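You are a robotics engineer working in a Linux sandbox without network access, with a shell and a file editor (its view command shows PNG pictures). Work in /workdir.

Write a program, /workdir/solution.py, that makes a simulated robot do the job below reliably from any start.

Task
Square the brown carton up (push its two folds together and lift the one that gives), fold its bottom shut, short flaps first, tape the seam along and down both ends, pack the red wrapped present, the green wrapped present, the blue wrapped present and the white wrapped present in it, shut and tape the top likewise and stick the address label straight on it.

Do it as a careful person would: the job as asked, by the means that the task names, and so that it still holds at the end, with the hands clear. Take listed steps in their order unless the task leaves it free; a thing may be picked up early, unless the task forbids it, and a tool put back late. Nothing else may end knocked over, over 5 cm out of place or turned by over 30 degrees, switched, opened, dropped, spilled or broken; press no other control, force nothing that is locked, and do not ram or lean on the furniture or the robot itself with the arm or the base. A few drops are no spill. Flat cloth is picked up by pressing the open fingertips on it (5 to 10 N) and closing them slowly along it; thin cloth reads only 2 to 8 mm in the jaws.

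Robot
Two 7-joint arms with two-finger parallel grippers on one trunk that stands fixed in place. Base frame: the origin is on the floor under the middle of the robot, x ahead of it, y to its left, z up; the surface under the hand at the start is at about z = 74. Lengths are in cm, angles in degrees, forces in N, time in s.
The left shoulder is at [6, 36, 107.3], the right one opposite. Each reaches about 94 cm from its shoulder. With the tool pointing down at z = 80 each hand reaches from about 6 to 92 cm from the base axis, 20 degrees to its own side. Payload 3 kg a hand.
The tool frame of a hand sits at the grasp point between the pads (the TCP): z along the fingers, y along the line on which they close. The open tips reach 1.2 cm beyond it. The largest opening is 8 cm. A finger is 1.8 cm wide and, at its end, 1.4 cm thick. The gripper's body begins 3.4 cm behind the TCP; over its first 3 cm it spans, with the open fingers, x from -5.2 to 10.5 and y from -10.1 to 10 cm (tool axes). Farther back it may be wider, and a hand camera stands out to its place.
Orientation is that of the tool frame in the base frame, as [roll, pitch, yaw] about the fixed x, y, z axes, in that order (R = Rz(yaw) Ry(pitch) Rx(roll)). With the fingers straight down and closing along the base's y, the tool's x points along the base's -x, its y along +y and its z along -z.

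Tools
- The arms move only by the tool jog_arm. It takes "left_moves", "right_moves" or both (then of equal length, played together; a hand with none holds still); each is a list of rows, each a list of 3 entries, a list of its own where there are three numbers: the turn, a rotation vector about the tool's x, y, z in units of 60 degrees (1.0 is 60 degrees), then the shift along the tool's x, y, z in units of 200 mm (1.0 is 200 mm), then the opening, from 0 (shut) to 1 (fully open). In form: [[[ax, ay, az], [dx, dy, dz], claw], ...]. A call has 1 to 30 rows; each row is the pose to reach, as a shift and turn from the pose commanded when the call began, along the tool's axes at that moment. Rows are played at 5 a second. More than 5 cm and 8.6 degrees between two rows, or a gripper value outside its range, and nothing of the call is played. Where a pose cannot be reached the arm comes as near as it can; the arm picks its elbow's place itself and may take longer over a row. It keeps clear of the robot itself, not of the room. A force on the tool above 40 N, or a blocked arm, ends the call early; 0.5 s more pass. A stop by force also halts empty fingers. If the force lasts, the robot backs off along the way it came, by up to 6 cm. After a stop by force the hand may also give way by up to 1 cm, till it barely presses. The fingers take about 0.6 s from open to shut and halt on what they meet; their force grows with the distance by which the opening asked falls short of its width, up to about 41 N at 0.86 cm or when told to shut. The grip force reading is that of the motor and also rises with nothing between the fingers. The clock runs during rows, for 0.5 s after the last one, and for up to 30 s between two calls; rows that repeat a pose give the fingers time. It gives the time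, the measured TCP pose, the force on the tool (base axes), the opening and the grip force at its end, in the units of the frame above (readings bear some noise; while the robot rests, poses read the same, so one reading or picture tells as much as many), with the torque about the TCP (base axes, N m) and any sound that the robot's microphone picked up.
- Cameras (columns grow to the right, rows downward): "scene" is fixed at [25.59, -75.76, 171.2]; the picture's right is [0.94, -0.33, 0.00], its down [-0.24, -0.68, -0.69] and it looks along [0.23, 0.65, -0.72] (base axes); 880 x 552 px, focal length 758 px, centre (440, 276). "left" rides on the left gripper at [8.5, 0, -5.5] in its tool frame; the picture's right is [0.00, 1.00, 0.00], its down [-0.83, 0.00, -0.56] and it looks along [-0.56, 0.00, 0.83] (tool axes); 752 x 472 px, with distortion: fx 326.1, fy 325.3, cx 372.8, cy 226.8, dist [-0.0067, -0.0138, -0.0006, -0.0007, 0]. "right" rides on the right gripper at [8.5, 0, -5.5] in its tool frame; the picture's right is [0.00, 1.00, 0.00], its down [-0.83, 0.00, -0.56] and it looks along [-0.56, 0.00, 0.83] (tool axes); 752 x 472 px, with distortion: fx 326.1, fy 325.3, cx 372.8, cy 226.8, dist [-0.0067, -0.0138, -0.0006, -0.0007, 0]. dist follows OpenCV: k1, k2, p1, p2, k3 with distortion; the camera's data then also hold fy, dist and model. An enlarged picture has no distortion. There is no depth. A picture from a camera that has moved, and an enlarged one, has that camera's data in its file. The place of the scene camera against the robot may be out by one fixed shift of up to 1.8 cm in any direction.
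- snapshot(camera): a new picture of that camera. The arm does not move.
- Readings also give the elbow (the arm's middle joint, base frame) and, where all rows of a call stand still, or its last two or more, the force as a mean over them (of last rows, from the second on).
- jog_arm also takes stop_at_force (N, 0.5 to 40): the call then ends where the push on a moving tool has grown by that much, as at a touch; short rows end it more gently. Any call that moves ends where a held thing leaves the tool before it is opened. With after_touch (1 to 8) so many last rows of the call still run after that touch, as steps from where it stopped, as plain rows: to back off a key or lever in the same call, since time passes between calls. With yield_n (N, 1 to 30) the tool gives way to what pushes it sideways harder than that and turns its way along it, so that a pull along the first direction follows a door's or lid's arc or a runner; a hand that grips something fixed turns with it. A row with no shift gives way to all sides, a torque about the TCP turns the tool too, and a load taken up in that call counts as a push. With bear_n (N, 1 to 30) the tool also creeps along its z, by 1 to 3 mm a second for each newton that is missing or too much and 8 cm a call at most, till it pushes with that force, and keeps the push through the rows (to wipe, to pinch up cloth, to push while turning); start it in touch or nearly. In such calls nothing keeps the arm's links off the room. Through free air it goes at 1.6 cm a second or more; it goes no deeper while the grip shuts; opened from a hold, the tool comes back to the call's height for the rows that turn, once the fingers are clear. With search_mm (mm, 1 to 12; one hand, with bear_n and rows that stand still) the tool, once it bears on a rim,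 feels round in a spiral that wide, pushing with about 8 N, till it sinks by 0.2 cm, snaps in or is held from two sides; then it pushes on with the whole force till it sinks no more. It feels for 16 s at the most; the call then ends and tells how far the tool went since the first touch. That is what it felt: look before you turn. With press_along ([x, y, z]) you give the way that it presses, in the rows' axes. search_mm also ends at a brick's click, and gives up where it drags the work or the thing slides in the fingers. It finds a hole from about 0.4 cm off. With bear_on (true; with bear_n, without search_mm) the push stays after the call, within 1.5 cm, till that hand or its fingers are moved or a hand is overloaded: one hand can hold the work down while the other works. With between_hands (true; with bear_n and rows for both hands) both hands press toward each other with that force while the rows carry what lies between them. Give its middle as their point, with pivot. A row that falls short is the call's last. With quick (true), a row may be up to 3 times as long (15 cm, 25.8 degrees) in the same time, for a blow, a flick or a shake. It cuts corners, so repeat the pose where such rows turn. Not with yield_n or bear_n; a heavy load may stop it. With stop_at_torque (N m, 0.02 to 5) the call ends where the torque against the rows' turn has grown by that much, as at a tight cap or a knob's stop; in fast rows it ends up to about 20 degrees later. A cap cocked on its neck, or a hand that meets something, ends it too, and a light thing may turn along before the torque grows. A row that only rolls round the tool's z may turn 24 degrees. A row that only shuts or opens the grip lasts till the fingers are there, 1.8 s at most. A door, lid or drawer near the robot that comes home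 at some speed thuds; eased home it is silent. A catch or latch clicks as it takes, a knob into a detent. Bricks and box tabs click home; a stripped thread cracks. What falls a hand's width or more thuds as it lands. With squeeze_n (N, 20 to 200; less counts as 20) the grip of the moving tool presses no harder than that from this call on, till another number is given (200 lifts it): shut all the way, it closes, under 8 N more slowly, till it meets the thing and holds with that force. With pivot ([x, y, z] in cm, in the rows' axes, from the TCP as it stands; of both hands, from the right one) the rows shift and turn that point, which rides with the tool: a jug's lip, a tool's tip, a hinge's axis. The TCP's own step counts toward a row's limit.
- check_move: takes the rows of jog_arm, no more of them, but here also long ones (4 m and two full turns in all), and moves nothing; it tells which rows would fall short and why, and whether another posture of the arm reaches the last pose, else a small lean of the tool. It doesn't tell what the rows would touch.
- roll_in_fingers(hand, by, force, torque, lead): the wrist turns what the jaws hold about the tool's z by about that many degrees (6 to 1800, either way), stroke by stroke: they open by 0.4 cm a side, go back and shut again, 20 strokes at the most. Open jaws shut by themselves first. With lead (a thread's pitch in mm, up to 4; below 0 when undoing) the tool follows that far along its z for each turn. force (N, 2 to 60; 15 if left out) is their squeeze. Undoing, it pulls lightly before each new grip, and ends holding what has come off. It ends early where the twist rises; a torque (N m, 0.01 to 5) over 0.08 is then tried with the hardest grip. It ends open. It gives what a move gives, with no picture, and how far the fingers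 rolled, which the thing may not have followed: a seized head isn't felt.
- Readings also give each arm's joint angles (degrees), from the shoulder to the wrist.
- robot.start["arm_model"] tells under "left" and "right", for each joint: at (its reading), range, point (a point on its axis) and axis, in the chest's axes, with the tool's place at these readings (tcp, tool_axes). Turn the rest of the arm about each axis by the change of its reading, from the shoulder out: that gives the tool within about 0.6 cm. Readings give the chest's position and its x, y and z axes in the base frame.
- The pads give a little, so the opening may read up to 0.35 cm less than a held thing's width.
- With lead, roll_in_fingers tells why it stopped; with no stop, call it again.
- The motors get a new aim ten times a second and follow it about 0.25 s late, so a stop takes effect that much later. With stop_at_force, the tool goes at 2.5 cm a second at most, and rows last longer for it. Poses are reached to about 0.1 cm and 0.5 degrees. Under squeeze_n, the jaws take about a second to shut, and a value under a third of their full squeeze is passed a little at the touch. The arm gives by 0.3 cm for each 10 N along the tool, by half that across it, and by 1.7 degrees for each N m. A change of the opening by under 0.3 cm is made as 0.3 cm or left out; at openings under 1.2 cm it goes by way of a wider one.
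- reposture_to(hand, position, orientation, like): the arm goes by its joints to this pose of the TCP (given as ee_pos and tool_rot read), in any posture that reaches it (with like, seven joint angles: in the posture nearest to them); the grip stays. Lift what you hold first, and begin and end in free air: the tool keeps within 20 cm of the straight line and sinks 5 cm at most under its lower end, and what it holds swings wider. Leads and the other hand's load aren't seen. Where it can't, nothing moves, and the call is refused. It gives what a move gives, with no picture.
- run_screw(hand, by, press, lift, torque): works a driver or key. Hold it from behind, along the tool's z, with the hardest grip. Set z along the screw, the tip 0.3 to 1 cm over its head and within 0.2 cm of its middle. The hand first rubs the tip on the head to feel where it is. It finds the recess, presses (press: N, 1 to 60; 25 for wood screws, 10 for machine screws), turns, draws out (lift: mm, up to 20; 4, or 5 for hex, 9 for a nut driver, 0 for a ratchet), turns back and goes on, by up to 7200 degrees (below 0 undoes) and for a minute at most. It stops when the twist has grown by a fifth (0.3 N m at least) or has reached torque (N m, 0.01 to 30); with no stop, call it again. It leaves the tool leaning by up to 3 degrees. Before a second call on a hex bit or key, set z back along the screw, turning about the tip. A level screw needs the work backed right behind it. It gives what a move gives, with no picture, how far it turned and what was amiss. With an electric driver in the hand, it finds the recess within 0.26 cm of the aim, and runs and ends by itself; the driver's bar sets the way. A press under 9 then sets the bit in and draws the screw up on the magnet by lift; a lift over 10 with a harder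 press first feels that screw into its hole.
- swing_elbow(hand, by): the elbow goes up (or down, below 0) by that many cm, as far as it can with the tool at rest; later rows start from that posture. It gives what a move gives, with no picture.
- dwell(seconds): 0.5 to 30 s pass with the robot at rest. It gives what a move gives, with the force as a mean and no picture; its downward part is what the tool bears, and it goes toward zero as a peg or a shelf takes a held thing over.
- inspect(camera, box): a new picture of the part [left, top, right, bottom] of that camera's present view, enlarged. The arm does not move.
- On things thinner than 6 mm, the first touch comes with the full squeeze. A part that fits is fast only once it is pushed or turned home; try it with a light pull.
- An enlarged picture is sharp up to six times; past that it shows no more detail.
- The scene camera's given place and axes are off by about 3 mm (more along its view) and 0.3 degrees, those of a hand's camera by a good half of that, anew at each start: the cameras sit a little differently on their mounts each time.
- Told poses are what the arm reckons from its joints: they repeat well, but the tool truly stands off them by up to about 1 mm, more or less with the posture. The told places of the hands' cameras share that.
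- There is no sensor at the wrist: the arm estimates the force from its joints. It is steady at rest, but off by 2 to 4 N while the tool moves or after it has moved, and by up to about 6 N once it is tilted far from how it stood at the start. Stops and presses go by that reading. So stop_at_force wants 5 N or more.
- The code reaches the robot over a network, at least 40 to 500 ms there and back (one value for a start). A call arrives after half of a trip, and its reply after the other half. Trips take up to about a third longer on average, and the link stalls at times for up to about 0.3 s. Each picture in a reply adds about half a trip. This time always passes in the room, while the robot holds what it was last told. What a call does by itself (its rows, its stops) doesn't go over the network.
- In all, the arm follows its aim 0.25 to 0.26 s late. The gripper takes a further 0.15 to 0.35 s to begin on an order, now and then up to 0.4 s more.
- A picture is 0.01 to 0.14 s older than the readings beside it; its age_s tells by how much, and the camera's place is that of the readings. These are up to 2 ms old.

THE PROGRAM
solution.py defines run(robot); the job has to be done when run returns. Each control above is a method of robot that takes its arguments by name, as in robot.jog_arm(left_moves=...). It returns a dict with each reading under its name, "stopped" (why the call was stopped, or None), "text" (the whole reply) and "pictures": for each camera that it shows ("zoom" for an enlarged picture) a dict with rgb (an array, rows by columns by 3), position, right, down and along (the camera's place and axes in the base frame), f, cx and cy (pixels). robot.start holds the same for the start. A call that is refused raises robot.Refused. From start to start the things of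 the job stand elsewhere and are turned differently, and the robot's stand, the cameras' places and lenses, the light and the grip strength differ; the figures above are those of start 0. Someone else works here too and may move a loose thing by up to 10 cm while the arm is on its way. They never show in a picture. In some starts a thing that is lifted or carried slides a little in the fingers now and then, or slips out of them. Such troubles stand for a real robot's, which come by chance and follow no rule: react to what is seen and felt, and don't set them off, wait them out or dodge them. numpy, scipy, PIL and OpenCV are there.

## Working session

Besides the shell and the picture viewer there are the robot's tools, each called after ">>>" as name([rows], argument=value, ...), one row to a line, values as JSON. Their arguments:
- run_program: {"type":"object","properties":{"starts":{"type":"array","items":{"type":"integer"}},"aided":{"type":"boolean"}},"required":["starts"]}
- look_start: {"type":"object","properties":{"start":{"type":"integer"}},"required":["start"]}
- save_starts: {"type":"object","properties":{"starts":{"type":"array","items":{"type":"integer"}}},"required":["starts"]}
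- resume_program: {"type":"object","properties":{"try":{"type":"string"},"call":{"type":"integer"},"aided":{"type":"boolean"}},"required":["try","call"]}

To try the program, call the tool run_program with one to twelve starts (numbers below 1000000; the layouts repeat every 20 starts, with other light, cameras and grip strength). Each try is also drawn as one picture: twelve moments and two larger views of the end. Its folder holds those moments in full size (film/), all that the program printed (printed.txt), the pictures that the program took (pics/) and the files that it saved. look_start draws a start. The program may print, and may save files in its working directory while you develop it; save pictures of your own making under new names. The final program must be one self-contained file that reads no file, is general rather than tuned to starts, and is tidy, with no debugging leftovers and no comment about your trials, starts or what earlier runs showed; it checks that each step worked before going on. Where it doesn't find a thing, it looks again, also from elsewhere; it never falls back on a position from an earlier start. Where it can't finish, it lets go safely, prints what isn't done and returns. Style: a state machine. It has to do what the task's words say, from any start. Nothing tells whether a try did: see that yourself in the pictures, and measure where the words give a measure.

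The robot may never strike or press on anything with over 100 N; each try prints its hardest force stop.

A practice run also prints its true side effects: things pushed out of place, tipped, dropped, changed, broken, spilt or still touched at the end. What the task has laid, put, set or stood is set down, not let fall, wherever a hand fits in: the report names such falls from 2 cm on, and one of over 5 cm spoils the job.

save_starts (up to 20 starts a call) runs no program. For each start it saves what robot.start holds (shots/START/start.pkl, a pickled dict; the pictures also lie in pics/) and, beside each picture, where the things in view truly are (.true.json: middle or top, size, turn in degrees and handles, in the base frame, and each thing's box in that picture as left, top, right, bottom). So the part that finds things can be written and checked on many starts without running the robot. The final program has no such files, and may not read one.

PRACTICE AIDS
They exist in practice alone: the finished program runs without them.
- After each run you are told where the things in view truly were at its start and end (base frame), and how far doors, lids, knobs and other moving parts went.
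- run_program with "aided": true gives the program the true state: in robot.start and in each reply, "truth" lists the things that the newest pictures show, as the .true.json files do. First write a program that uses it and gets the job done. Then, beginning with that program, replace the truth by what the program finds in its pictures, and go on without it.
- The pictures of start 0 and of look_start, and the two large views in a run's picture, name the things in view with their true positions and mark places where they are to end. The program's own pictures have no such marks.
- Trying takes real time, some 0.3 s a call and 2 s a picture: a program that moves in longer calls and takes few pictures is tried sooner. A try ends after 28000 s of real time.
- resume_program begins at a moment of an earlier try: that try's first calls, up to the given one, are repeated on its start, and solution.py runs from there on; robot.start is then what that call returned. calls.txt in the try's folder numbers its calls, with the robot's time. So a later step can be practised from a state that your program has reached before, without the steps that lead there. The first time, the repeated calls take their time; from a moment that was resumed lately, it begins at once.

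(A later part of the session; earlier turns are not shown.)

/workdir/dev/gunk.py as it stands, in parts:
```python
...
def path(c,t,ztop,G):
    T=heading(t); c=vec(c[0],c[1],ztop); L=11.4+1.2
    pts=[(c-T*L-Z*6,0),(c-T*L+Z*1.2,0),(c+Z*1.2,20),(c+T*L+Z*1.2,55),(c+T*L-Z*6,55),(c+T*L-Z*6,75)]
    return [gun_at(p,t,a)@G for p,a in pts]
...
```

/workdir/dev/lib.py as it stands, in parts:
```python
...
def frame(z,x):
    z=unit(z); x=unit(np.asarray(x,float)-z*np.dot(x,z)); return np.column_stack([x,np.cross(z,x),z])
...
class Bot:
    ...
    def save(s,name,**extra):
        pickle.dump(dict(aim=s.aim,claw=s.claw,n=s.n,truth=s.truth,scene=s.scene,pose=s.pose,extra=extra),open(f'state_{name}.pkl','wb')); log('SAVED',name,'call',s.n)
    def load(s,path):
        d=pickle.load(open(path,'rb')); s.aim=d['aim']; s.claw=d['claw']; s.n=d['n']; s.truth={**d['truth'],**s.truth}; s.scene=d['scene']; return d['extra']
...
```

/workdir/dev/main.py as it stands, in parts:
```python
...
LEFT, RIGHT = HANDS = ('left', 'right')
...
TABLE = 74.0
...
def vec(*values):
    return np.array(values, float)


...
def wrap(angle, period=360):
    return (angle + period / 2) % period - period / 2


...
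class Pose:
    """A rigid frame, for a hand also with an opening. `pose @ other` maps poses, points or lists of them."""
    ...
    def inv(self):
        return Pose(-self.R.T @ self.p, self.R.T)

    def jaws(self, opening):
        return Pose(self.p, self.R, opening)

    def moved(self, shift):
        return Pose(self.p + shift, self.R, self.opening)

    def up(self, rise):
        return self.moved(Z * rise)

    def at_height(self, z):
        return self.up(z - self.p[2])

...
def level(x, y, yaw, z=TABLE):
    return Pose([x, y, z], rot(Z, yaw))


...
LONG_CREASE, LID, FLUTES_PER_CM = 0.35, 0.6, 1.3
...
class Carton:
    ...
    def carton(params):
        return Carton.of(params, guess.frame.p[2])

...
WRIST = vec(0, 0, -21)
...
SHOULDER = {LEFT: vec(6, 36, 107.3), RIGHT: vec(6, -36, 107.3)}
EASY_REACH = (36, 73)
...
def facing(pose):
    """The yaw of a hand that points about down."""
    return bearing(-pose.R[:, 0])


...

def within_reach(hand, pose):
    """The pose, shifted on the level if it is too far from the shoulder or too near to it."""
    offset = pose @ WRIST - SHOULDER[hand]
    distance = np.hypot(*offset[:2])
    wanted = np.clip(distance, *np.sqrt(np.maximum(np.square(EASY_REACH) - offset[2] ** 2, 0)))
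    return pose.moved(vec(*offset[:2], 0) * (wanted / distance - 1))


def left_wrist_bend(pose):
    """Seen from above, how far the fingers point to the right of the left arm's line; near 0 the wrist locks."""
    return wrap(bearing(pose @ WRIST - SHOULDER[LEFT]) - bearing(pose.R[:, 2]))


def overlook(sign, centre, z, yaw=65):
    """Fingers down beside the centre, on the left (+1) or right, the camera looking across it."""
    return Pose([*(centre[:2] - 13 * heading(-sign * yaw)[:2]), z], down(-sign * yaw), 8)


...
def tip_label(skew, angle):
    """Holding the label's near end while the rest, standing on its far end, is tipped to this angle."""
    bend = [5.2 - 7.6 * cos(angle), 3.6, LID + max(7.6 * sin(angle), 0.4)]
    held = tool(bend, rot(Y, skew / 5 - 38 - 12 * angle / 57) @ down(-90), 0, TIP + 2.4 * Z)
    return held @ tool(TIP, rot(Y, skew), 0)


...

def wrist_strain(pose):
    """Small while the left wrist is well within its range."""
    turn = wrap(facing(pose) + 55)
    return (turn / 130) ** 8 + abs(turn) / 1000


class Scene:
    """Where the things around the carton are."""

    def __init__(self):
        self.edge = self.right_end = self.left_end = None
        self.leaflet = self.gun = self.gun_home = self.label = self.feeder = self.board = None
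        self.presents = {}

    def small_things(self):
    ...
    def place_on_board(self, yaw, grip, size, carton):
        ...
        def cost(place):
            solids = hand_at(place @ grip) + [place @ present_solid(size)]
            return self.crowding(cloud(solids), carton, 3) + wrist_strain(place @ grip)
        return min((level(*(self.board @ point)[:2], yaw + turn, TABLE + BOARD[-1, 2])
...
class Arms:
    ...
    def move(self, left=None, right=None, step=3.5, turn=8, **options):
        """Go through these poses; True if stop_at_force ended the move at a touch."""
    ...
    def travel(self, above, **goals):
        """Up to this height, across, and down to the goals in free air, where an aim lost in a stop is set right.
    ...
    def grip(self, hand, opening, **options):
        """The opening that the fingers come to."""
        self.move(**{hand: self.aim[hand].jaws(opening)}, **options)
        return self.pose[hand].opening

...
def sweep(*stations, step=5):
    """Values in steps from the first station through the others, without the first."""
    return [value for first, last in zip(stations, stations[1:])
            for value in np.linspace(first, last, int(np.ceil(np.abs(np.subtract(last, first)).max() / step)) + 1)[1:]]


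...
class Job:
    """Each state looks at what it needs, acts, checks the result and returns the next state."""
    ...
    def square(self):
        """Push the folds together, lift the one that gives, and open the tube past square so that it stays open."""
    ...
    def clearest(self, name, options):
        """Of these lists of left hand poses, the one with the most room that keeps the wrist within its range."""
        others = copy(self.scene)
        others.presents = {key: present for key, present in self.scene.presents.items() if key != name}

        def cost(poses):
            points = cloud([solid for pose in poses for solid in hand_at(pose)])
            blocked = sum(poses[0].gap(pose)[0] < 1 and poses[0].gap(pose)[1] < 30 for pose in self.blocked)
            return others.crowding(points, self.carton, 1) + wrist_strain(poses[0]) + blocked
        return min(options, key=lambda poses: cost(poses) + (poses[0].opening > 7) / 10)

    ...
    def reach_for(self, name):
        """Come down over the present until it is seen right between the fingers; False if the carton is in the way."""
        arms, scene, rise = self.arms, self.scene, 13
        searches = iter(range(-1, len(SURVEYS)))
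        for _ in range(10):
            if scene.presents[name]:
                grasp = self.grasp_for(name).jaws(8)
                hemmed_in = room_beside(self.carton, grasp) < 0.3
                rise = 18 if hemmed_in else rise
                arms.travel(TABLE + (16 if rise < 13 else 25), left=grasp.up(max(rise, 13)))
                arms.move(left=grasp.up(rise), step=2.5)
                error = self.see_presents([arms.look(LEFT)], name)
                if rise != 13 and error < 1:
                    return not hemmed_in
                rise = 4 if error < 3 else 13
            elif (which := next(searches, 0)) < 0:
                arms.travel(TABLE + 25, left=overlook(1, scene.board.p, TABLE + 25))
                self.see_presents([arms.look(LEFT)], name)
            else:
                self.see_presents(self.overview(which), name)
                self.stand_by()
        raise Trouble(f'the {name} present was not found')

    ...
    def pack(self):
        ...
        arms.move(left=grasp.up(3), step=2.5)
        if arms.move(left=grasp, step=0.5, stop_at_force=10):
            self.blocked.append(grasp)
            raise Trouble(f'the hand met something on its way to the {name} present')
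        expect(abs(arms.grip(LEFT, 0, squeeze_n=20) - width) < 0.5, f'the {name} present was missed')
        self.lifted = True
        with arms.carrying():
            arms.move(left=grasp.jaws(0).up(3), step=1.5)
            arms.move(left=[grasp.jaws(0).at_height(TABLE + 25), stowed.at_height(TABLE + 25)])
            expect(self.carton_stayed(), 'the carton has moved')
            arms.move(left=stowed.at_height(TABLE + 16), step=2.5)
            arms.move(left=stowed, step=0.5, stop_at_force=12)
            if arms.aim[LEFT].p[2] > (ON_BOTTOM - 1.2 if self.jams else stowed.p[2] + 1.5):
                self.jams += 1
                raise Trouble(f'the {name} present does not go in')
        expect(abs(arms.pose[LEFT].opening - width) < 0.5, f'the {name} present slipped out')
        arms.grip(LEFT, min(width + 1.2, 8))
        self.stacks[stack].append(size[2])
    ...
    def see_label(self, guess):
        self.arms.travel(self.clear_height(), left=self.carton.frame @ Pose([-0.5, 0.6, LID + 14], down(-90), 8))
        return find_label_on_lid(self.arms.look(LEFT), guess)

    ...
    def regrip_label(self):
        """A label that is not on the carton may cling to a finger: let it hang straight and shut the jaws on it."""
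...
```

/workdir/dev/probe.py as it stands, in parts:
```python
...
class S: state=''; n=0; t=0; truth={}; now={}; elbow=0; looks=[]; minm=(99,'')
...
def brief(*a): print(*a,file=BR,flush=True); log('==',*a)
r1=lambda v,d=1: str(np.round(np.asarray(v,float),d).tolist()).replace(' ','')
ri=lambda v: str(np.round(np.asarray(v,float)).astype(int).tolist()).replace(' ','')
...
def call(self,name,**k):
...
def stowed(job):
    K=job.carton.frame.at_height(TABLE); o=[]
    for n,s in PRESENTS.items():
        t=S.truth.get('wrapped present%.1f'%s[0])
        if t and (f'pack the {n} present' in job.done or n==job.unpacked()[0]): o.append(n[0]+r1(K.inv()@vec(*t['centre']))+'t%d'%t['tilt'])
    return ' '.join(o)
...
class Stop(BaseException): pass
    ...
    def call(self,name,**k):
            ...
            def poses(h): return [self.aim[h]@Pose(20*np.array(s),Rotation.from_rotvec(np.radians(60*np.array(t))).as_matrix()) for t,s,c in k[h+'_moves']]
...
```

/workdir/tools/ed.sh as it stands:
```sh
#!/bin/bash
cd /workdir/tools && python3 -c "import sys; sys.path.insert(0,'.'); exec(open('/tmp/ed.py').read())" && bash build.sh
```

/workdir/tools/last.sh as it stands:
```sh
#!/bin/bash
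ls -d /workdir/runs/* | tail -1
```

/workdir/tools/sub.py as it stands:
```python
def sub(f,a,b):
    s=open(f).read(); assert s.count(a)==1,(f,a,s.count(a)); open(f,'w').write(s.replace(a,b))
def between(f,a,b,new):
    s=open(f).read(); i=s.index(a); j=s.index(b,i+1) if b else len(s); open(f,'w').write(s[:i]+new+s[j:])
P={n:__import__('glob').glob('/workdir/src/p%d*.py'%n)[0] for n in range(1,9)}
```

```bash
cd /workdir; for r in runs/074_*; do echo "== $r $(grep -c swing $r/brief.txt) swings; $(grep ^END $r/brief.txt)"; sed -n '/^>take_label/,$p' $r/brief.txt | grep -v "carton \[\|^END\|^>park\|^>take_label\|^>press\|^>lay" | cut -c1-150; done
```

```text
== runs/074_start192 0 swings; END #462 t907 real2220 elbow41/54 margin(7, 'rJ4#128') done10
 #447 find_label_on_lid  [54.1,5.5,6.3] err[-0.1,0.1,0.3] z84.5 tilt0
 #459 find_label_on_lid  [54.1,5.5,6.4] err[-0.0,0.1,0.4] z84.5 tilt0
== runs/074_start194 0 swings; END #401 t805 real1884 elbow43/59 margin(13, 'rJ4#140') done10
 #387 find_label_on_lid  [53.2,10.1,6.1] err[-0.2,0.3,0.1] z84.5 tilt0
 #399 find_label_on_lid  [53.1,10.1,6.1] err[-0.3,0.3,0.1] z84.5 tilt0
== runs/074_start195 0 swings; END #389 t763 real1792 elbow39/59 margin(5, 'lJ4#207') done10
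 #375 find_label_on_lid  [46.6,-9.3,28.0] err[-0.1,0.0,0.0] z84.5 tilt0
 #387 find_label_on_lid  [46.5,-9.3,28.1] err[-0.2,0.1,0.1] z84.5 tilt0
== runs/074_start196 4 swings; END #432 t943 real2140 elbow41/54 margin(7, 'lJ4#268') done10
 #418 find_label_on_lid  [48.7,-14.2,24.0] err[-0.1,0.1,0.0] z84.5 tilt0
 #430 find_label_on_lid  [48.7,-14.1,24.0] err[-0.1,0.2,-0.0] z84.5 tilt0
== runs/074_start197 38 swings; END #412 t763 real1624 elbow50/59 margin(0, 'lJ4#286') done3
== runs/074_start201 2 swings; END #488 t1077 real2517 elbow42/54 margin(4, 'lJ7#347') done10
 #410 find_label_on_lid  NONE true[41.2,-12.6,93.1]-62.0 tilt90 tilt90
>regrip_label #410 t912 
 #421 find_label_on_lid  NONE true[41.2,-12.3,92.9]-62.0 tilt89 tilt89
>regrip_label #421 t938 
 #432 find_label_on_lid  NONE true[41.6,-11.5,92.4]-29.0 tilt89 tilt89
>regrip_label #432 t964 
TROUBLE #432 regrip_label the label is not on the carton
>look_again #432 t964 
 #440 find_label  NONE true[56.3,26.5,92.2]-23.0 tilt88
 #442 find_label  NONE true[56.3,26.3,92.2]-5.0 tilt90
 #445 find_label  NONE true[56.3,26.3,105.2]15.0 tilt90
 #448 find_label  NONE true[56.2,26.3,92.2]11.0 tilt90
 #452 find_label_on_lid  NONE true[40.4,-10.9,92.2]-18.0 tilt91 tilt91
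>regrip_label #452 t993 
 #463 find_label_on_lid  NONE true[41.3,-12.4,92.3]-62.0 tilt89 tilt89
>regrip_label #463 t1019 
 #474 find_label_on_lid  [43.5,-7.0,24.9] err[-0.3,-0.1,-0.1] z84.5 tilt0
 #486 find_label_on_lid  [43.5,-7.0,24.9] err[-0.3,-0.1,-0.1] z84.5 tilt0
== runs/074_start242 0 swings; END #380 t789 real1872 elbow37/59 margin(9, 'lJ5#355') done10
 #366 find_label_on_lid  [56.4,2.1,1.1] err[0.0,0.2,0.1] z84.5 tilt0
 #378 find_label_on_lid  [56.4,2.1,1.1] err[0.0,0.2,0.1] z84.5 tilt0
== runs/074_start246 0 swings; END #401 t758 real1796 elbow41/54 margin(9, 'rJ4#134') done10
 #387 find_label_on_lid  [51.4,-19.2,11.6] err[-0.1,0.1,-0.4] z84.5 tilt0
 #399 find_label_on_lid  [51.4,-19.2,11.7] err[-0.1,0.1,-0.3] z84.5 tilt0
== runs/074_start248 0 swings; END #410 t789 real1887 elbow35/54 margin(8, 'rJ4#147') done10
 #396 find_label_on_lid  [49.9,-18.7,11.8] err[-0.1,0.0,-0.2] z84.5 tilt0
 #408 find_label_on_lid  [49.9,-18.7,11.7] err[-0.1,0.0,-0.3] z84.5 tilt0
== runs/074_start251 0 swings; END #423 t864 real1977 elbow39/54 margin(10, 'rJ4#137') done10
 #409 find_label_on_lid  [48.1,-15.4,18.6] err[-0.2,0.0,-0.4] z84.5 tilt0
 #421 find_label_on_lid  [48.1,-15.4,18.6] err[-0.2,-0.0,-0.4] z84.5 tilt0
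== runs/074_start258 0 swings; END #503 t943 real2326 elbow40/59 margin(7, 'rJ4#116') done10
 #363 find_label_on_lid  NONE true[48.9,3.3,93.4]-100.0 tilt82 tilt82
>regrip_label #363 t706 
 #374 find_label_on_lid  NONE true[48.3,4.5,93.1]-78.0 tilt88 tilt88
>regrip_label #374 t728 
 #385 find_label_on_lid  NONE true[48.6,4.5,93.1]-84.0 tilt85 tilt85
>regrip_label #385 t750 
TROUBLE #385 regrip_label the label is not on the carton
>look_again #385 t750 
 #393 find_label  NONE true[57.6,23.5,92.9]-31.0 tilt87
 #395 find_label  NONE true[57.5,23.4,92.9]-54.0 tilt89
 #397 find_label  NONE true[57.3,23.4,106.0]-39.0 tilt90
 #399 find_label  NONE true[57.3,23.4,92.9]-23.0 tilt90
 #402 find_label_on_lid  NONE true[48.0,4.8,93.0]-46.0 tilt92 tilt92
>regrip_label #402 t770 
 #413 find_label_on_lid  NONE true[48.9,4.7,93.1]-79.0 tilt83 tilt83
>regrip_label #413 t792 
 #424 find_label_on_lid  NONE true[48.8,4.6,93.0]-78.0 tilt84 tilt84
>regrip_label #424 t815 
TROUBLE #424 regrip_label the label is not on the carton
>look_again #424 t815 
 #431 find_label  NONE true[57.9,23.7,93.0]-42.0 tilt83
 #433 find_label  NONE true[57.8,23.5,93.0]-43.0 tilt85
 #435 find_label  NONE true[57.4,23.3,106.0]-59.0 tilt90
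 #437 find_label  NONE true[57.4,23.3,92.9]-60.0 tilt90
 #440 find_label_on_lid  NONE true[48.3,4.7,93.0]-55.0 tilt91 tilt91
>regrip_label #440 t834 
 #451 find_label_on_lid  NONE true[48.9,4.8,93.0]-74.0 tilt83 tilt83
>regrip_label #451 t856 
 #462 find_label_on_lid  NONE true[48.6,4.7,93.0]-79.0 tilt86 tilt86
>regrip_label #462 t878 
TROUBLE #462 regrip_label the label is not on the carton
>look_again #462 t878 
 #469 find_label  NONE true[57.9,23.8,92.9]14.0 tilt88
 #471 find_label  NONE true[57.3,23.4,92.9]-41.0 tilt90
 #473 find_label  NONE true[57.2,23.5,105.9]-58.0 tilt90
 #475 find_label  NONE true[57.4,23.4,92.9]-54.0 tilt89
 #478 find_label_on_lid  NONE true[48.0,4.7,92.9]-41.0 tilt93 tilt93
>regrip_label #478 t895 
 #489 find_label_on_lid  [52.7,8.1,7.9] err[-0.1,0.1,0.9] z84.5 tilt0
 #501 find_label_on_lid  [52.8,8.2,8.0] err[0.0,0.2,1.0] z84.5 tilt0
== runs/074_start259 0 swings; END #520 t1016 real2481 elbow41/54 margin(6, 'rJ4#134') done10
 #504 find_label_on_lid  [49.9,7.2,0.5] err[0.2,0.2,-0.5] z84.5 tilt0
 #517 find_label_on_lid  [49.9,7.3,0.4] err[0.2,0.3,-0.6] z84.5 tilt0
```

```bash
cd /workdir; for s in 258 201 259 246; do echo == $s; grep -h "^>lay_label" runs/074_start$s/brief.txt | head -1; grep "lay_label:\|take_label:" runs/074_start$s/log.txt | grep -v snapshot | sed 's/ q\[.*//' | awk 'NR>2 && NR<16' | tail -11| cut -c1-100; done; grep -h "^>lay_label" runs/074_start258/brief.txt | tr '\n' ' '; python3 - <<'E'
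import pickle,glob,sys
sys.path.insert(0,'/workdir/dev')
for r in sorted(glob.glob('/workdir/runs/074_*')):
    f=sorted(glob.glob(r+'/state_*'),key=lambda f:int(f.split('_')[-2]))[-1]
    d=pickle.load(open(f,'rb')); print(r[-3:],d['job']['skew'],d['job']['carton'].frame.yaw)
E
```

```text
== 258
>lay_label #354 t690 
#351 t682  take_label:1972 | l[61.6,24.5,85.1] F[-2,0,-3] o3.49 g0
#352 t684  take_label:1974 | l[60.4,24.4,83.8] F[1,1,-2] o0.04 g24
#353 t685  take_label:1975 | l[60.4,24.4,83.8] F[0,0,-2] o0.04 g24
#354 t690  take_label:1976 | l[61.6,24.4,95.2] F[-1,1,-4] o0.04 g24
#355 t692  lay_label:1982 | l[50.8,7.0,101.3] F[1,3,-2] o0.04 g24
#356 t692  lay_label:1982 | l[50.9,7.1,101.3] F[-1,3,-2] o0.04 g24
#357 t694  lay_label:1983 | l[50.9,7.0,94.2] F[-1,1,-1] o0.04 g25
#358 t697  lay_label:1984 | l[47.9,6.9,87.8] F[-1,0,0] o0.04 g24
#359 t699  lay_label:1985 | l[47.9,6.9,87.8] F[-1,0,-2] o1.25 g0
#360 t702  lay_label:1986 | l[43.9,6.8,87.8] F[0,2,-3] o1.25 g0
#361 t704  lay_label:1987 | l[41.0,6.8,92.8] F[2,0,-3] o1.25 g0
== 201
>lay_label #400 t891 
#396 t877  take_label:1971 | l[57.3,26.9,89.6] F[-2,2,-4] o3.49 g0
#397 t883  take_label:1972 | l[60.7,26.0,85.2] F[1,3,-5] o3.49 g0
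#398 t885  take_label:1974 | l[59.7,26.2,83.9] F[3,3,-2] o0.02 g45
#399 t886  take_label:1975 | l[59.6,26.3,83.9] F[2,2,-3] o0.02 g45
#400 t891  take_label:1976 | l[60.6,26.0,95.3] F[-1,1,-4] o0.02 g45
#401 t893  lay_label:1982 | l[56.0,17.5,96.8] F[-1,1,-3] o0.02 g45
#402 t895  lay_label:1982 | l[48.2,3.4,99.3] F[0,2,-2] o0.02 g45
#403 t897  lay_label:1982 | l[42.0,-8.0,101.3] F[-1,1,-2] o0.02 g45
#404 t899  lay_label:1983 | l[42.0,-8.0,94.3] F[-2,-1,-5] o0.02 g45
#405 t903  lay_label:1984 | l[39.5,-9.3,87.8] F[-1,0,-3] o0.02 g45
#406 t904  lay_label:1985 | l[39.5,-9.3,87.9] F[0,1,-2] o1.24 g0
== 259
>lay_label #495 t975 
#492 t967  take_label:1972 | l[64.2,21.9,85.2] F[-2,2,0] o3.52 g0
#493 t969  take_label:1974 | l[63.0,22.0,83.8] F[-1,1,1] o0.03 g22
#494 t970  take_label:1975 | l[63.0,22.0,83.8] F[0,1,1] o0.03 g22
#495 t975  take_label:1976 | l[64.1,21.8,95.3] F[-3,2,0] o0.03 g22
#496 t976  lay_label:1982 | l[57.6,15.4,97.8] F[-2,2,0] o0.03 g22
#497 t978  lay_label:1982 | l[48.8,6.9,101.2] F[-1,2,-1] o0.03 g21
#498 t979  lay_label:1983 | l[48.8,6.9,94.3] F[-2,1,-1] o0.03 g22
#499 t983  lay_label:1984 | l[45.9,7.0,87.8] F[-1,1,1] o0.03 g22
#500 t984  lay_label:1985 | l[45.9,7.0,87.8] F[-1,1,1] o1.25 g0
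#501 t987  lay_label:1986 | l[42.0,6.9,87.8] F[-1,1,0] o1.25 g0
#502 t989  lay_label:1987 | l[38.9,7.0,92.8] F[-2,2,-1] o1.25 g0
== 246
>lay_label #377 t712 
#374 t705  take_label:1972 | l[61.6,24.6,85.2] F[1,-1,-1] o3.49 g0
#375 t707  take_label:1974 | l[60.5,24.4,83.9] F[4,1,1] o0.03 g35
#376 t708  take_label:1975 | l[60.5,24.4,83.8] F[4,1,1] o0.03 g35
#377 t712  take_label:1976 | l[61.5,24.6,95.2] F[1,0,-2] o0.03 g35
#378 t714  lay_label:1982 | l[58.3,12.0,97.0] F[1,1,0] o0.03 g35
#379 t716  lay_label:1982 | l[52.7,-10.0,99.9] F[1,1,1] o0.03 g35
#380 t717  lay_label:1982 | l[50.2,-19.5,101.2] F[2,0,0] o0.03 g35
#381 t719  lay_label:1983 | l[50.2,-19.6,94.3] F[0,0,1] o0.03 g35
#382 t723  lay_label:1984 | l[47.4,-20.1,87.8] F[0,0,0] o0.03 g35
#383 t725  lay_label:1985 | l[47.4,-20.1,87.8] F[1,1,-1] o1.23 g0
#384 t728  lay_label:1986 | l[43.5,-21.0,87.8] F[2,0,-1] o1.23 g0
>lay_label #354 t690  >lay_label #366 t713  >lay_label #377 t735  >lay_label #405 t776  >lay_label #416 t799  >lay_label #443 t841  >lay_label #454 t863  >lay_label #481 t902  192 0.19114462609882463 6.277640336274184
194 6.243500379541956 6.362419629948695
195 0.41139945651882825 28.130085031622116
196 8.408076920002502 24.078295713148496
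197 None 20.32330924528114
201 17.12892746856833 27.580344105779535
242 22.0 0.4317410422480534
246 0.0 11.995146759894306
248 0.0 12.157490357719054
251 2.7178951733609926 18.977100880167317
258 2.5916434496093643 1.3961289872718765
259 10.697973353673044 0.3076514450386159
```

```bash
cd /workdir; cat > /tmp/ed.py <<'E'
from sub import *
sub(P[5],'def within_reach(hand, pose):','def within_reach(hand, pose, reach=EASY_REACH):')
sub(P[5],'np.square(EASY_REACH) - offset','np.square(reach) - offset')
sub(P[5],'def left_wrist_bend(','''def aloft(pose):
    """The left hand at carrying height above this pose, but not so near its shoulder that the elbow swings back."""
    return within_reach(LEFT, pose.at_height(TABLE + 25), (43, np.inf))


def left_wrist_bend(''')
between(P[6],'def wrist_strain(','class Scene','''def arm_strain(pose):
    """Small while the left wrist is well within its range and away from its shoulder."""
    turn, reach = wrap(facing(pose) + 55), np.linalg.norm(pose @ WRIST - SHOULDER[LEFT])
    return (turn / 130) ** 8 + abs(turn) / 1000 + max(35 - reach, 0) / 25


''')
sub(P[6],'+ wrist_strain(place @ grip)','+ arm_strain(place @ grip)')
sub(P[8],'+ wrist_strain(poses[0])','+ arm_strain(poses[0])')
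sub(P[8],'the one with the most room that keeps the wrist within its range','the one with the most room that does not strain the arm')
sub(P[8],'''                arms.travel(TABLE + (16 if rise < 13 else 25), left=grasp.up(max(rise, 13)))
''','''                if rise < 13:
                    arms.travel(TABLE + 16, left=grasp.up(13))
                else:
                    arms.travel(TABLE + 25, left=aloft(grasp))
''')
sub(P[8],'''            arms.move(left=[grasp.jaws(0).at_height(TABLE + 25), stowed.at_height(TABLE + 25)])
''','''            arms.move(left=[grasp.jaws(0).up(11), aloft(grasp.jaws(0)), stowed.at_height(TABLE + 25)])
''')
sub(P[8],'arms.travel(TABLE + 25, left=overlook(1, scene.board.p, TABLE + 25))','arms.travel(TABLE + 25, left=aloft(overlook(1, scene.board.p, TABLE)))')
E
tools/ed.sh; cat > dev/lab2.py <<'E'
import probe, main as M
from main import *
from probe import S, brief, r1, ri
from PIL import Image
def tell(job,tag):
    K=job.carton.frame@Pose(LID*Z); c=job.robot_start['pictures']['scene'] if hasattr(job,'robot_start') else None
    cam=Pose([25.59,-75.76,171.2],np.column_stack([(0.94,-0.33,0),(-0.24,-0.68,-0.69),(0.23,0.65,-0.72)]))
    p=cam.inv()@(K@vec(-0.5,3.6,2)); u,v=440+758*p[0]/p[2],276+758*p[1]/p[2]
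    r=job.arms.call('inspect',camera='scene',box=[int(u-66),int(v-42),int(u+66),int(v+42)])
    S.k=getattr(S,'k',0)+1; Image.fromarray(r['pictures']['zoom']['rgb']).save('z%02d.png'%S.k)
    t=S.now.get('address label')
    if not t: brief(S.k,tag,'unseen'); return None
    brief(S.k,tag,'K',r1(K.inv()@vec(*t['centre'])),'z',r1(np.array(t['foot_top_z'])-K.p[2]),'tilt',t['tilt'],'yaw%.0f'%wrap(t['yaw']+90-K.yaw,180),'F',ri(job.arms.force[LEFT]@K.R)); return t
def run(robot,exp):
    def lay_label(self):
        arms, frame, skew = self.arms, self.carton.frame, self.skew
        arms.travel(TABLE,left=frame @ tip_label(skew, 57).up(8))
        exp(self,arms,frame,skew,lambda tag:tell(self,tag))
        raise probe.Stop
    Job.lay_label=lay_label
    probe.SOURCE='074_'
    probe.run(robot)
E
cat > solution.py <<'E'
import sys; sys.path.insert(0,'/workdir/dev')
import lab2
from main import *
def exp(job,arms,frame,skew,tell):
    tell('hang')
    arms.move(left=frame @ tip_label(skew, 57).up(1), step=1.5); tell('57+1')
    arms.move(left=[frame @ tip_label(skew, angle) for angle in (57, *sweep(57, 30))], step=0.6); tell('30')
    arms.move(left=[frame @ tip_label(skew, angle) for angle in sweep(30, 0)], step=0.6); tell('0')
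    arms.grip(LEFT, 1.2); tell('open')
    for i in range(4):
        arms.move(left=arms.aim[LEFT].moved(frame.R @ vec(-1, 0, 0)), step=0.3); tell('back')
    arms.move(left=arms.aim[LEFT].moved(frame.R @ vec(-3, 0, 5)), step=1); tell('up')
def run(robot): lab2.run(robot,exp)
E
cat tools/montage.py; cd dev; python3 mock.py | tail -2
```

```text
import sys
from PIL import Image, ImageDraw
def montage(paths, out, cols=3, w=600, labels=None):
    ims=[Image.open(p).convert('RGB') if isinstance(p,str) else p for p in paths]
    ims=[i.resize((w,int(i.height*w/i.width)),Image.LANCZOS) for i in ims]
    h=max(i.height for i in ims)
    rows=(len(ims)+cols-1)//cols
    M=Image.new('RGB',(cols*w,rows*h))
    d=ImageDraw.Draw(M)
    for k,i in enumerate(ims):
        M.paste(i,((k%cols)*w,(k//cols)*h))
        l=labels[k] if labels else (paths[k][-30:] if isinstance(paths[k],str) else str(k))
        d.text(((k%cols)*w+3,(k//cols)*h+3),l,fill=(255,255,0))
    M.save(out)
if __name__=='__main__':
    montage(sys.argv[4:],sys.argv[1],int(sys.argv[2]),int(sys.argv[3]))
park 357 743
{'pack the green present', 'square the carton', 'stick the label on', 'pack the blue present', 'pack the white present', 'fold the top', 'tape the bottom', 'tape the top', 'fold the bottom', 'pack the red present'} 361 749.1000000000004
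```

>>> resume_program(try="runs/074_start258", call=354, aided=true)

```text
start 258: the program ran to its end; ended at 713 s after 21 calls; force stops 0; side effects: none; picture: runs/075_start258/film.png
truly, at the start (base frame, cm): brown carton middle [51.5, -1.0, 74.2], turned -90.0 degrees; wrapped present middle [41.5, 24.4, 76.5], turned 91.0 degrees; brown carton inside top [47.0, -1.0, 81.8], turned -90.0 degrees; wrapped present middle [41.9, 34.4, 76.7], turned 84.0 degrees; wrapped present middle [49.9, 24.2, 76.2], turned 86.0 degrees; wrapped present middle [50.3, 34.2, 76.4], turned 93.0 degrees; address label middle [65.4, 24.5, 81.5], turned -90.0 degrees; brown carton left top flap middle [60.0, 2.5, 74.8], turned to 0.0 degrees (shut 90.0, open 0.0); brown carton front top flap middle [60.4, -1.0, 74.2], turned to 0.0 degrees (shut 90.0, open 0.0); brown carton left wall middle [51.5, 2.5, 74.8], turned to 2.0 degrees (shut 90.0, open 0.0); brown carton back top flap middle [60.4, -16.0, 75.1], turned to 0.0 degrees (shut 90.0, open 0.0); brown carton back wall middle [51.5, -16.0, 75.1], turned to 178.0 degrees (shut 90.0, open 0.0); brown carton left bottom flap middle [43.0, 2.5, 74.8], turned to 0.0 degrees (shut 90.0, open 0.0); brown carton right top flap middle [60.0, -19.5, 74.4], turned to -0.0 degrees (shut 90.0, open 0.0); brown carton front bottom flap middle [42.6, -1.0, 74.2], turned to 0.0 degrees (shut 90.0, open 0.0); brown carton right wall middle [51.5, -19.5, 74.4], turned to 2.0 degrees (shut 90.0, open 0.0)
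truly, at the end (base frame, cm): brown carton middle [51.8, 11.1, 79.2], turned 1.0 degrees; wrapped present middle [53.0, 0.0, 76.1], turned 90.0 degrees; brown carton inside top [51.9, 3.4, 74.8], turned 1.0 degrees; wrapped present middle [52.8, 6.8, 76.2], turned 91.0 degrees; wrapped present middle [52.9, 0.4, 79.2], turned 2.0 degrees; wrapped present middle [52.9, 6.9, 79.7], turned 91.0 degrees; address label middle [51.7, 7.1, 84.5], turned -89.0 degrees; brown carton left top flap middle [44.9, 3.4, 83.9], turned to 89.9 degrees (shut 90.0, open 0.0); brown carton front top flap middle [51.9, 7.3, 84.3], turned to 90.2 degrees (shut 90.0, open 0.0); brown carton left wall middle [41.1, 3.2, 79.2], turned to 87.4 degrees (shut 90.0, open 0.0); brown carton back top flap middle [52.7, -0.4, 84.3], turned to 90.2 degrees (shut 90.0, open 0.0); brown carton left bottom flap middle [44.9, 3.4, 74.5], turned to 89.7 degrees (shut 90.0, open 0.0); brown carton right top flap middle [59.6, 3.5, 83.9], turned to 89.9 degrees (shut 90.0, open 0.0); brown carton back wall middle [52.8, -4.2, 79.2], turned to 92.6 degrees (shut 90.0, open 0.0); brown carton front bottom flap middle [51.9, 7.3, 74.2], turned to 90.0 degrees (shut 90.0, open 0.0); brown carton back bottom flap middle [52.7, -0.4, 74.2], turned to 90.0 degrees (shut 90.0, open 0.0)
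truly, parts that move: brown carton left top flap turns from 90 (shut) to 0 (open) degrees: 0 at the start, 0 to 118.4 on the way, 89.9 at the end; brown carton front top flap turns from 90 (shut) to 0 (open) degrees: 0 at the start, -127 to 90.3 on the way, 90.2 at the end; brown carton left wall turns from 90 (shut) to 0 (open) degrees: 2 at the start, 2 to 135 on the way, 87.4 at the end; brown carton back top flap turns from 90 (shut) to 0 (open) degrees: 0 at the start, -125.3 to 90.3 on the way, 90.2 at the end; brown carton back wall turns from 90 (shut) to 0 (open) degrees: 178 at the start, 45 to 178 on the way, 92.6 at the end; brown carton left bottom flap turns from 90 (shut) to 0 (open) degrees: 0 at the start, 0 to 118 on the way, 89.7 at the end; brown carton right top flap turns from 90 (shut) to 0 (open) degrees: -0 at the start, -0 to 118.5 on the way, 89.9 at the end; brown carton front bottom flap turns from 90 (shut) to 0 (open) degrees: 0 at the start, -3.8 to 90.3 on the way, 90 at the end
```

```bash
cd /workdir; cat runs/075_start258/brief.txt; python3 tools/montage.py view/m.png 4 450 $(ls runs/075_start258/z0[1-8].png)
```

```text
>lay_label #354 t690 
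1 hang K [1.7,3.6,12.8] z [8.5,17.0] tilt 51 yaw-0 F [-1,1,-1]
2 57+1 K [1.7,3.4,5.9] z [1.5,10.0] tilt 51 yaw-0 F [0,0,1]
3 30 K [0.3,3.5,3.4] z [-0.0,6.8] tilt 37 yaw-0 F [2,0,-1]
4 0 K [-0.0,3.4,1.8] z [-0.0,3.7] tilt 10 yaw-0 F [-1,1,0]
5 open K [-0.2,3.4,1.7] z [-0.0,3.4] tilt 12 yaw-0 F [-1,0,0]
6 back K [-0.5,3.5,1.4] z [-0.0,2.8] tilt 15 yaw-0 F [2,2,-2]
7 back K [-0.8,3.5,-0.0] z [-0.0,-0.0] tilt 0 yaw-0 F [0,-1,-2]
8 back K [-0.8,3.5,-0.0] z [-0.0,-0.0] tilt 0 yaw-0 F [2,0,-3]
9 back K [-0.8,3.5,-0.0] z [-0.0,-0.0] tilt 0 yaw-0 F [1,2,-2]
10 up K [-0.8,3.5,-0.0] z [-0.0,-0.0] tilt 0 yaw-0 F [1,2,-3]
END #375 t713 real79 elbow33/59 margin(22, 'lJ4#374') done9
```

View /workdir/view/m.png

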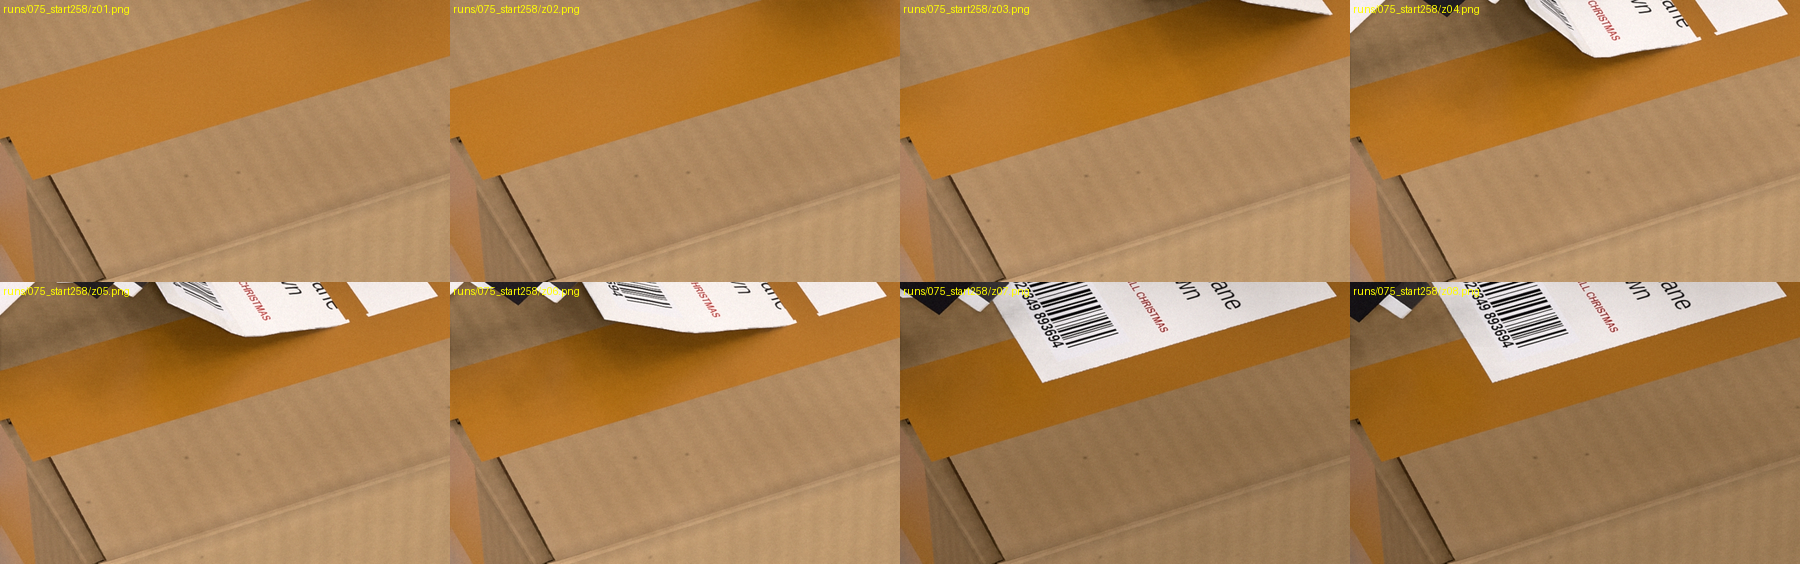

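```bash
cd /workdir; sed -i 's/int(u-66),int(v-42),int(u+66),int(v+42)/int(u-66),int(v-72),int(u+66),int(v+12)/' dev/lab2.py; cat > solution.py <<'E'
import sys; sys.path.insert(0,'/workdir/dev')
import lab2
from main import *
def exp(job,arms,frame,skew,tell):
    arms.move(left=frame @ tip_label(skew, 57).up(1), step=1.5)
    arms.move(left=[frame @ tip_label(skew, angle) for angle in (57, *sweep(57, 0))], step=0.6)
    arms.grip(LEFT, 1.2)
    arms.move(left=arms.aim[LEFT].moved(frame.R @ vec(-4, 0, 0)), step=0.3); tell('back')
    arms.move(left=arms.aim[LEFT].moved(frame.R @ vec(-3, 0, 5)), step=1); tell('up')
def run(robot): lab2.run(robot,exp)
E
```

```text
(no output)
```

>>> resume_program(try="runs/074_start258", call=354, aided=true)

```text
start 258: the program ran to its end; ended at 704 s after 9 calls; force stops 0; side effects: none; picture: runs/076_start258/film.png
truly, at the start (base frame, cm): brown carton middle [51.5, -1.0, 74.2], turned -90.0 degrees; wrapped present middle [41.5, 24.4, 76.5], turned 91.0 degrees; brown carton inside top [47.0, -1.0, 81.8], turned -90.0 degrees; wrapped present middle [41.9, 34.4, 76.7], turned 84.0 degrees; wrapped present middle [49.9, 24.2, 76.2], turned 86.0 degrees; wrapped present middle [50.3, 34.2, 76.4], turned 93.0 degrees; address label middle [65.4, 24.5, 81.5], turned -90.0 degrees; brown carton left top flap middle [60.0, 2.5, 74.8], turned to 0.0 degrees (shut 90.0, open 0.0); brown carton front top flap middle [60.4, -1.0, 74.2], turned to 0.0 degrees (shut 90.0, open 0.0); brown carton left wall middle [51.5, 2.5, 74.8], turned to 2.0 degrees (shut 90.0, open 0.0); brown carton back top flap middle [60.4, -16.0, 75.1], turned to 0.0 degrees (shut 90.0, open 0.0); brown carton back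 wall middle [51.5, -16.0, 75.1], turned to 178.0 degrees (shut 90.0, open 0.0); brown carton left bottom flap middle [43.0, 2.5, 74.8], turned to 0.0 degrees (shut 90.0, open 0.0); brown carton right top flap middle [60.0, -19.5, 74.4], turned to -0.0 degrees (shut 90.0, open 0.0); brown carton front bottom flap middle [42.6, -1.0, 74.2], turned to 0.0 degrees (shut 90.0, open 0.0); brown carton right wall middle [51.5, -19.5, 74.4], turned to 2.0 degrees (shut 90.0, open 0.0)
truly, at the end (base frame, cm): brown carton middle [51.4, 11.2, 79.2], turned 2.0 degrees; address label middle [51.4, 7.1, 84.5], turned -88.0 degrees; brown carton left top flap middle [44.6, 3.4, 83.9], turned to 89.9 degrees (shut 90.0, open 0.0); brown carton front top flap middle [51.5, 7.3, 84.3], turned to 90.2 degrees (shut 90.0, open 0.0); brown carton left wall middle [40.8, 3.2, 79.2], turned to 87.4 degrees (shut 90.0, open 0.0); brown carton back top flap middle [52.4, -0.4, 84.3], turned to 90.2 degrees (shut 90.0, open 0.0); brown carton right top flap middle [59.3, 3.5, 83.9], turned to 89.9 degrees (shut 90.0, open 0.0); brown carton back wall middle [52.5, -4.2, 79.2], turned to 92.6 degrees (shut 90.0, open 0.0); brown carton front bottom flap middle [51.5, 7.3, 74.2], turned to 90.0 degrees (shut 90.0, open 0.0); brown carton right wall middle [63.2, 3.8, 79.2], turned to 87.4 degrees (shut 90.0, open 0.0); present board middle [45.9, 29.3, 74.4], turned 88.0 degrees; label feeder middle [68.0, 24.5, 77.7], turned -90.0 degrees; red tape gun middle [53.9, -38.2, 76.9], turned 10.0 degrees
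truly, parts that move: brown carton left top flap turns from 90 (shut) to 0 (open) degrees: 0 at the start, 0 to 89.9 on the way, 89.9 at the end; brown carton front top flap turns from 90 (shut) to 0 (open) degrees: 0 at the start, 0 to 90.2 on the way, 90.2 at the end; brown carton left wall turns from 90 (shut) to 0 (open) degrees: 2 at the start, 2 to 87.4 on the way, 87.4 at the end; brown carton back top flap turns from 90 (shut) to 0 (open) degrees: 0 at the start, 0 to 90.2 on the way, 90.2 at the end; brown carton back wall turns from 90 (shut) to 0 (open) degrees: 178 at the start, 92.6 to 178 on the way, 92.6 at the end; brown carton left bottom flap turns from 90 (shut) to 0 (open) degrees: 0 at the start, 0 to 0 on the way, 0 at the end; brown carton right top flap turns from 90 (shut) to 0 (open) degrees: -0 at the start, -0 to 89.9 on the way, 89.9 at the end; brown carton front bottom flap turns from 90 (shut) to 0 (open) degrees: 0 at the start, 0 to 90 on the way, 90 at the end
```

```bash
cd /workdir; cat $(tools/last.sh)/brief.txt; ls runs/074_start258/pics | tail -30 | tr '\n' ' '
```

```text
>lay_label #354 t690 
1 back K [-1.1,3.5,-0.0] z [-0.0,-0.0] tilt 0 yaw1 F [1,3,-2]
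2 up K [-1.1,3.5,-0.0] z [-0.0,-0.0] tilt 0 yaw1 F [1,2,-3]
END #363 t704 real39 elbow33/59 margin(22, 'lJ4#362') done9
485_left.json 485_left.png 487_left.json 487_left.png 489_left.json 489_left.png 493_left.json 493_left.png 504_left.json 504_left.png 516_left.json 516_left.png 518_left.json 518_left.png 519_right.json 519_right.png 523_left.json 523_left.png 525_left.json 525_left.png 527_left.json 527_left.png 529_left.json 529_left.png 532_left.json 532_left.png 543_left.json 543_left.png 556_left.json 556_left.png 
```

```bash
cd /workdir; cat > solution.py <<'E'
import sys; sys.path.insert(0,'/workdir/dev')
import lab2
from main import *
def exp(job,arms,frame,skew,tell):
    job.see_label(frame @ level(-0.5, 3.6, 0, LID)); tell('open')
    job.regrip_label(); tell('regripped')
    arms.travel(TABLE,left=frame @ tip_label(skew, 57).up(8)); tell('hang')
    arms.move(left=frame @ tip_label(skew, 57).up(1), step=1.5)
    arms.move(left=[frame @ tip_label(skew, angle) for angle in (57, *sweep(57, 30))], step=0.6); tell('30')
    arms.move(left=[frame @ tip_label(skew, angle) for angle in sweep(30, 0)], step=0.6); tell('0')
    arms.grip(LEFT, 1.2); tell('open')
    arms.move(left=arms.aim[LEFT].moved(frame.R @ vec(-4, 0, 0)), step=0.3); tell('back')
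    arms.move(left=arms.aim[LEFT].moved(frame.R @ vec(-3, 0, 5)), step=1); tell('up')
def run(robot): lab2.run(robot,exp)
E
python3 - <<'E'
import sys; sys.path.insert(0,'/workdir/tools')
from montage import montage
import glob
a=sorted(glob.glob('/workdir/runs/074_start258/pics/*_left.png'),key=lambda f:int(f.split('/')[-1].split('_')[0]))
print([f.split('/')[-1][:3] for f in a[-30:]])
E
```

```text
['344', '391', '397', '412', '424', '436', '439', '444', '446', '448', '450', '453', '465', '476', '478', '483', '485', '487', '489', '493', '504', '516', '518', '523', '525', '527', '529', '532', '543', '556']
```

>>> resume_program(try="runs/074_start258", call=354, aided=true)

```text
start 258: the program ran to its end; ended at 722 s after 23 calls; force stops 0; side effects: none; picture: runs/077_start258/film.png
truly, at the start (base frame, cm): brown carton middle [51.5, -1.0, 74.2], turned -90.0 degrees; wrapped present middle [41.5, 24.4, 76.5], turned 91.0 degrees; brown carton inside top [47.0, -1.0, 81.8], turned -90.0 degrees; wrapped present middle [41.9, 34.4, 76.7], turned 84.0 degrees; wrapped present middle [49.9, 24.2, 76.2], turned 86.0 degrees; wrapped present middle [50.3, 34.2, 76.4], turned 93.0 degrees; address label middle [65.4, 24.5, 81.5], turned -90.0 degrees; brown carton left top flap middle [60.0, 2.5, 74.8], turned to 0.0 degrees (shut 90.0, open 0.0); brown carton front top flap middle [60.4, -1.0, 74.2], turned to 0.0 degrees (shut 90.0, open 0.0); brown carton left wall middle [51.5, 2.5, 74.8], turned to 2.0 degrees (shut 90.0, open 0.0); brown carton back top flap middle [60.4, -16.0, 75.1], turned to 0.0 degrees (shut 90.0, open 0.0); brown carton back wall middle [51.5, -16.0, 75.1], turned to 178.0 degrees (shut 90.0,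 open 0.0); brown carton left bottom flap middle [43.0, 2.5, 74.8], turned to 0.0 degrees (shut 90.0, open 0.0); brown carton right top flap middle [60.0, -19.5, 74.4], turned to -0.0 degrees (shut 90.0, open 0.0); brown carton front bottom flap middle [42.6, -1.0, 74.2], turned to 0.0 degrees (shut 90.0, open 0.0); brown carton right wall middle [51.5, -19.5, 74.4], turned to 2.0 degrees (shut 90.0, open 0.0)
truly, at the end (base frame, cm): brown carton middle [51.8, 11.1, 79.2], turned 1.0 degrees; address label middle [52.0, 6.3, 84.5], turned -101.0 degrees; brown carton left top flap middle [44.9, 3.4, 83.9], turned to 89.9 degrees (shut 90.0, open 0.0); brown carton front top flap middle [51.9, 7.3, 84.3], turned to 90.2 degrees (shut 90.0, open 0.0); brown carton left wall middle [41.1, 3.2, 79.2], turned to 87.4 degrees (shut 90.0, open 0.0); brown carton back top flap middle [52.7, -0.4, 84.3], turned to 90.2 degrees (shut 90.0, open 0.0); brown carton right top flap middle [59.7, 3.4, 83.9], turned to 89.9 degrees (shut 90.0, open 0.0); brown carton back wall middle [52.8, -4.2, 79.2], turned to 92.6 degrees (shut 90.0, open 0.0); brown carton back bottom flap middle [52.7, -0.4, 74.2], turned to 90.0 degrees (shut 90.0, open 0.0); brown carton right wall middle [63.5, 3.7, 79.2], turned to 87.4 degrees (shut 90.0, open 0.0); present board middle [45.9, 29.3, 74.4], turned 88.0 degrees; label feeder middle [68.0, 24.5, 77.7], turned -90.0 degrees; red tape gun middle [53.9, -38.2, 76.9], turned 10.0 degrees
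truly, parts that move: brown carton left top flap turns from 90 (shut) to 0 (open) degrees: 0 at the start, 0 to 89.9 on the way, 89.9 at the end; brown carton front top flap turns from 90 (shut) to 0 (open) degrees: 0 at the start, 0 to 90.2 on the way, 90.2 at the end; brown carton left wall turns from 90 (shut) to 0 (open) degrees: 2 at the start, 2 to 87.4 on the way, 87.4 at the end; brown carton back top flap turns from 90 (shut) to 0 (open) degrees: 0 at the start, 0 to 90.2 on the way, 90.2 at the end; brown carton back wall turns from 90 (shut) to 0 (open) degrees: 178 at the start, 92.6 to 178 on the way, 92.6 at the end; brown carton left bottom flap turns from 90 (shut) to 0 (open) degrees: 0 at the start, 0 to 0 on the way, 0 at the end; brown carton right top flap turns from 90 (shut) to 0 (open) degrees: -0 at the start, -0 to 89.9 on the way, 89.9 at the end; brown carton front bottom flap turns from 90 (shut) to 0 (open) degrees: 0 at the start, 0 to 90 on the way, 90 at the end
```

```bash
cd /workdir; cat $(tools/last.sh)/brief.txt;  python3 tools/montage.py view/m.png 4 450 $(ls $(tools/last.sh)/z0[1-8].png)
```

```text
>lay_label #354 t690 
 #359 find_label_on_lid  NONE true[47.8,2.6,93.4]-90.0 tilt95 tilt95
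1 open K [-4.6,-0.9,8.9] z [2.2,15.5] tilt 91 yaw-4 F [0,1,-1]
>regrip_label #360 t696 
2 regripped K [0.1,2.8,13.9] z [7.5,20.2] tilt 90 yaw-0 F [0,-1,-1]
3 hang K [1.7,2.8,12.8] z [8.0,17.5] tilt 52 yaw-8 F [3,1,0]
4 30 K [0.5,2.8,3.5] z [-0.0,7.2] tilt 36 yaw-7 F [0,0,-2]
5 0 K [0.1,3.0,2.0] z [-0.0,4.2] tilt 11 yaw-7 F [0,0,-1]
6 open K [-0.2,2.7,1.8] z [-0.0,3.5] tilt 21 yaw-12 F [-1,1,-2]
7 back K [-0.6,2.7,-0.0] z [-0.0,-0.0] tilt 0 yaw-12 F [0,0,-3]
8 up K [-0.6,2.7,-0.0] z [-0.0,-0.0] tilt 0 yaw-12 F [1,0,-3]
END #377 t721 real105 elbow33/59 margin(22, 'lJ4#376') done9
```

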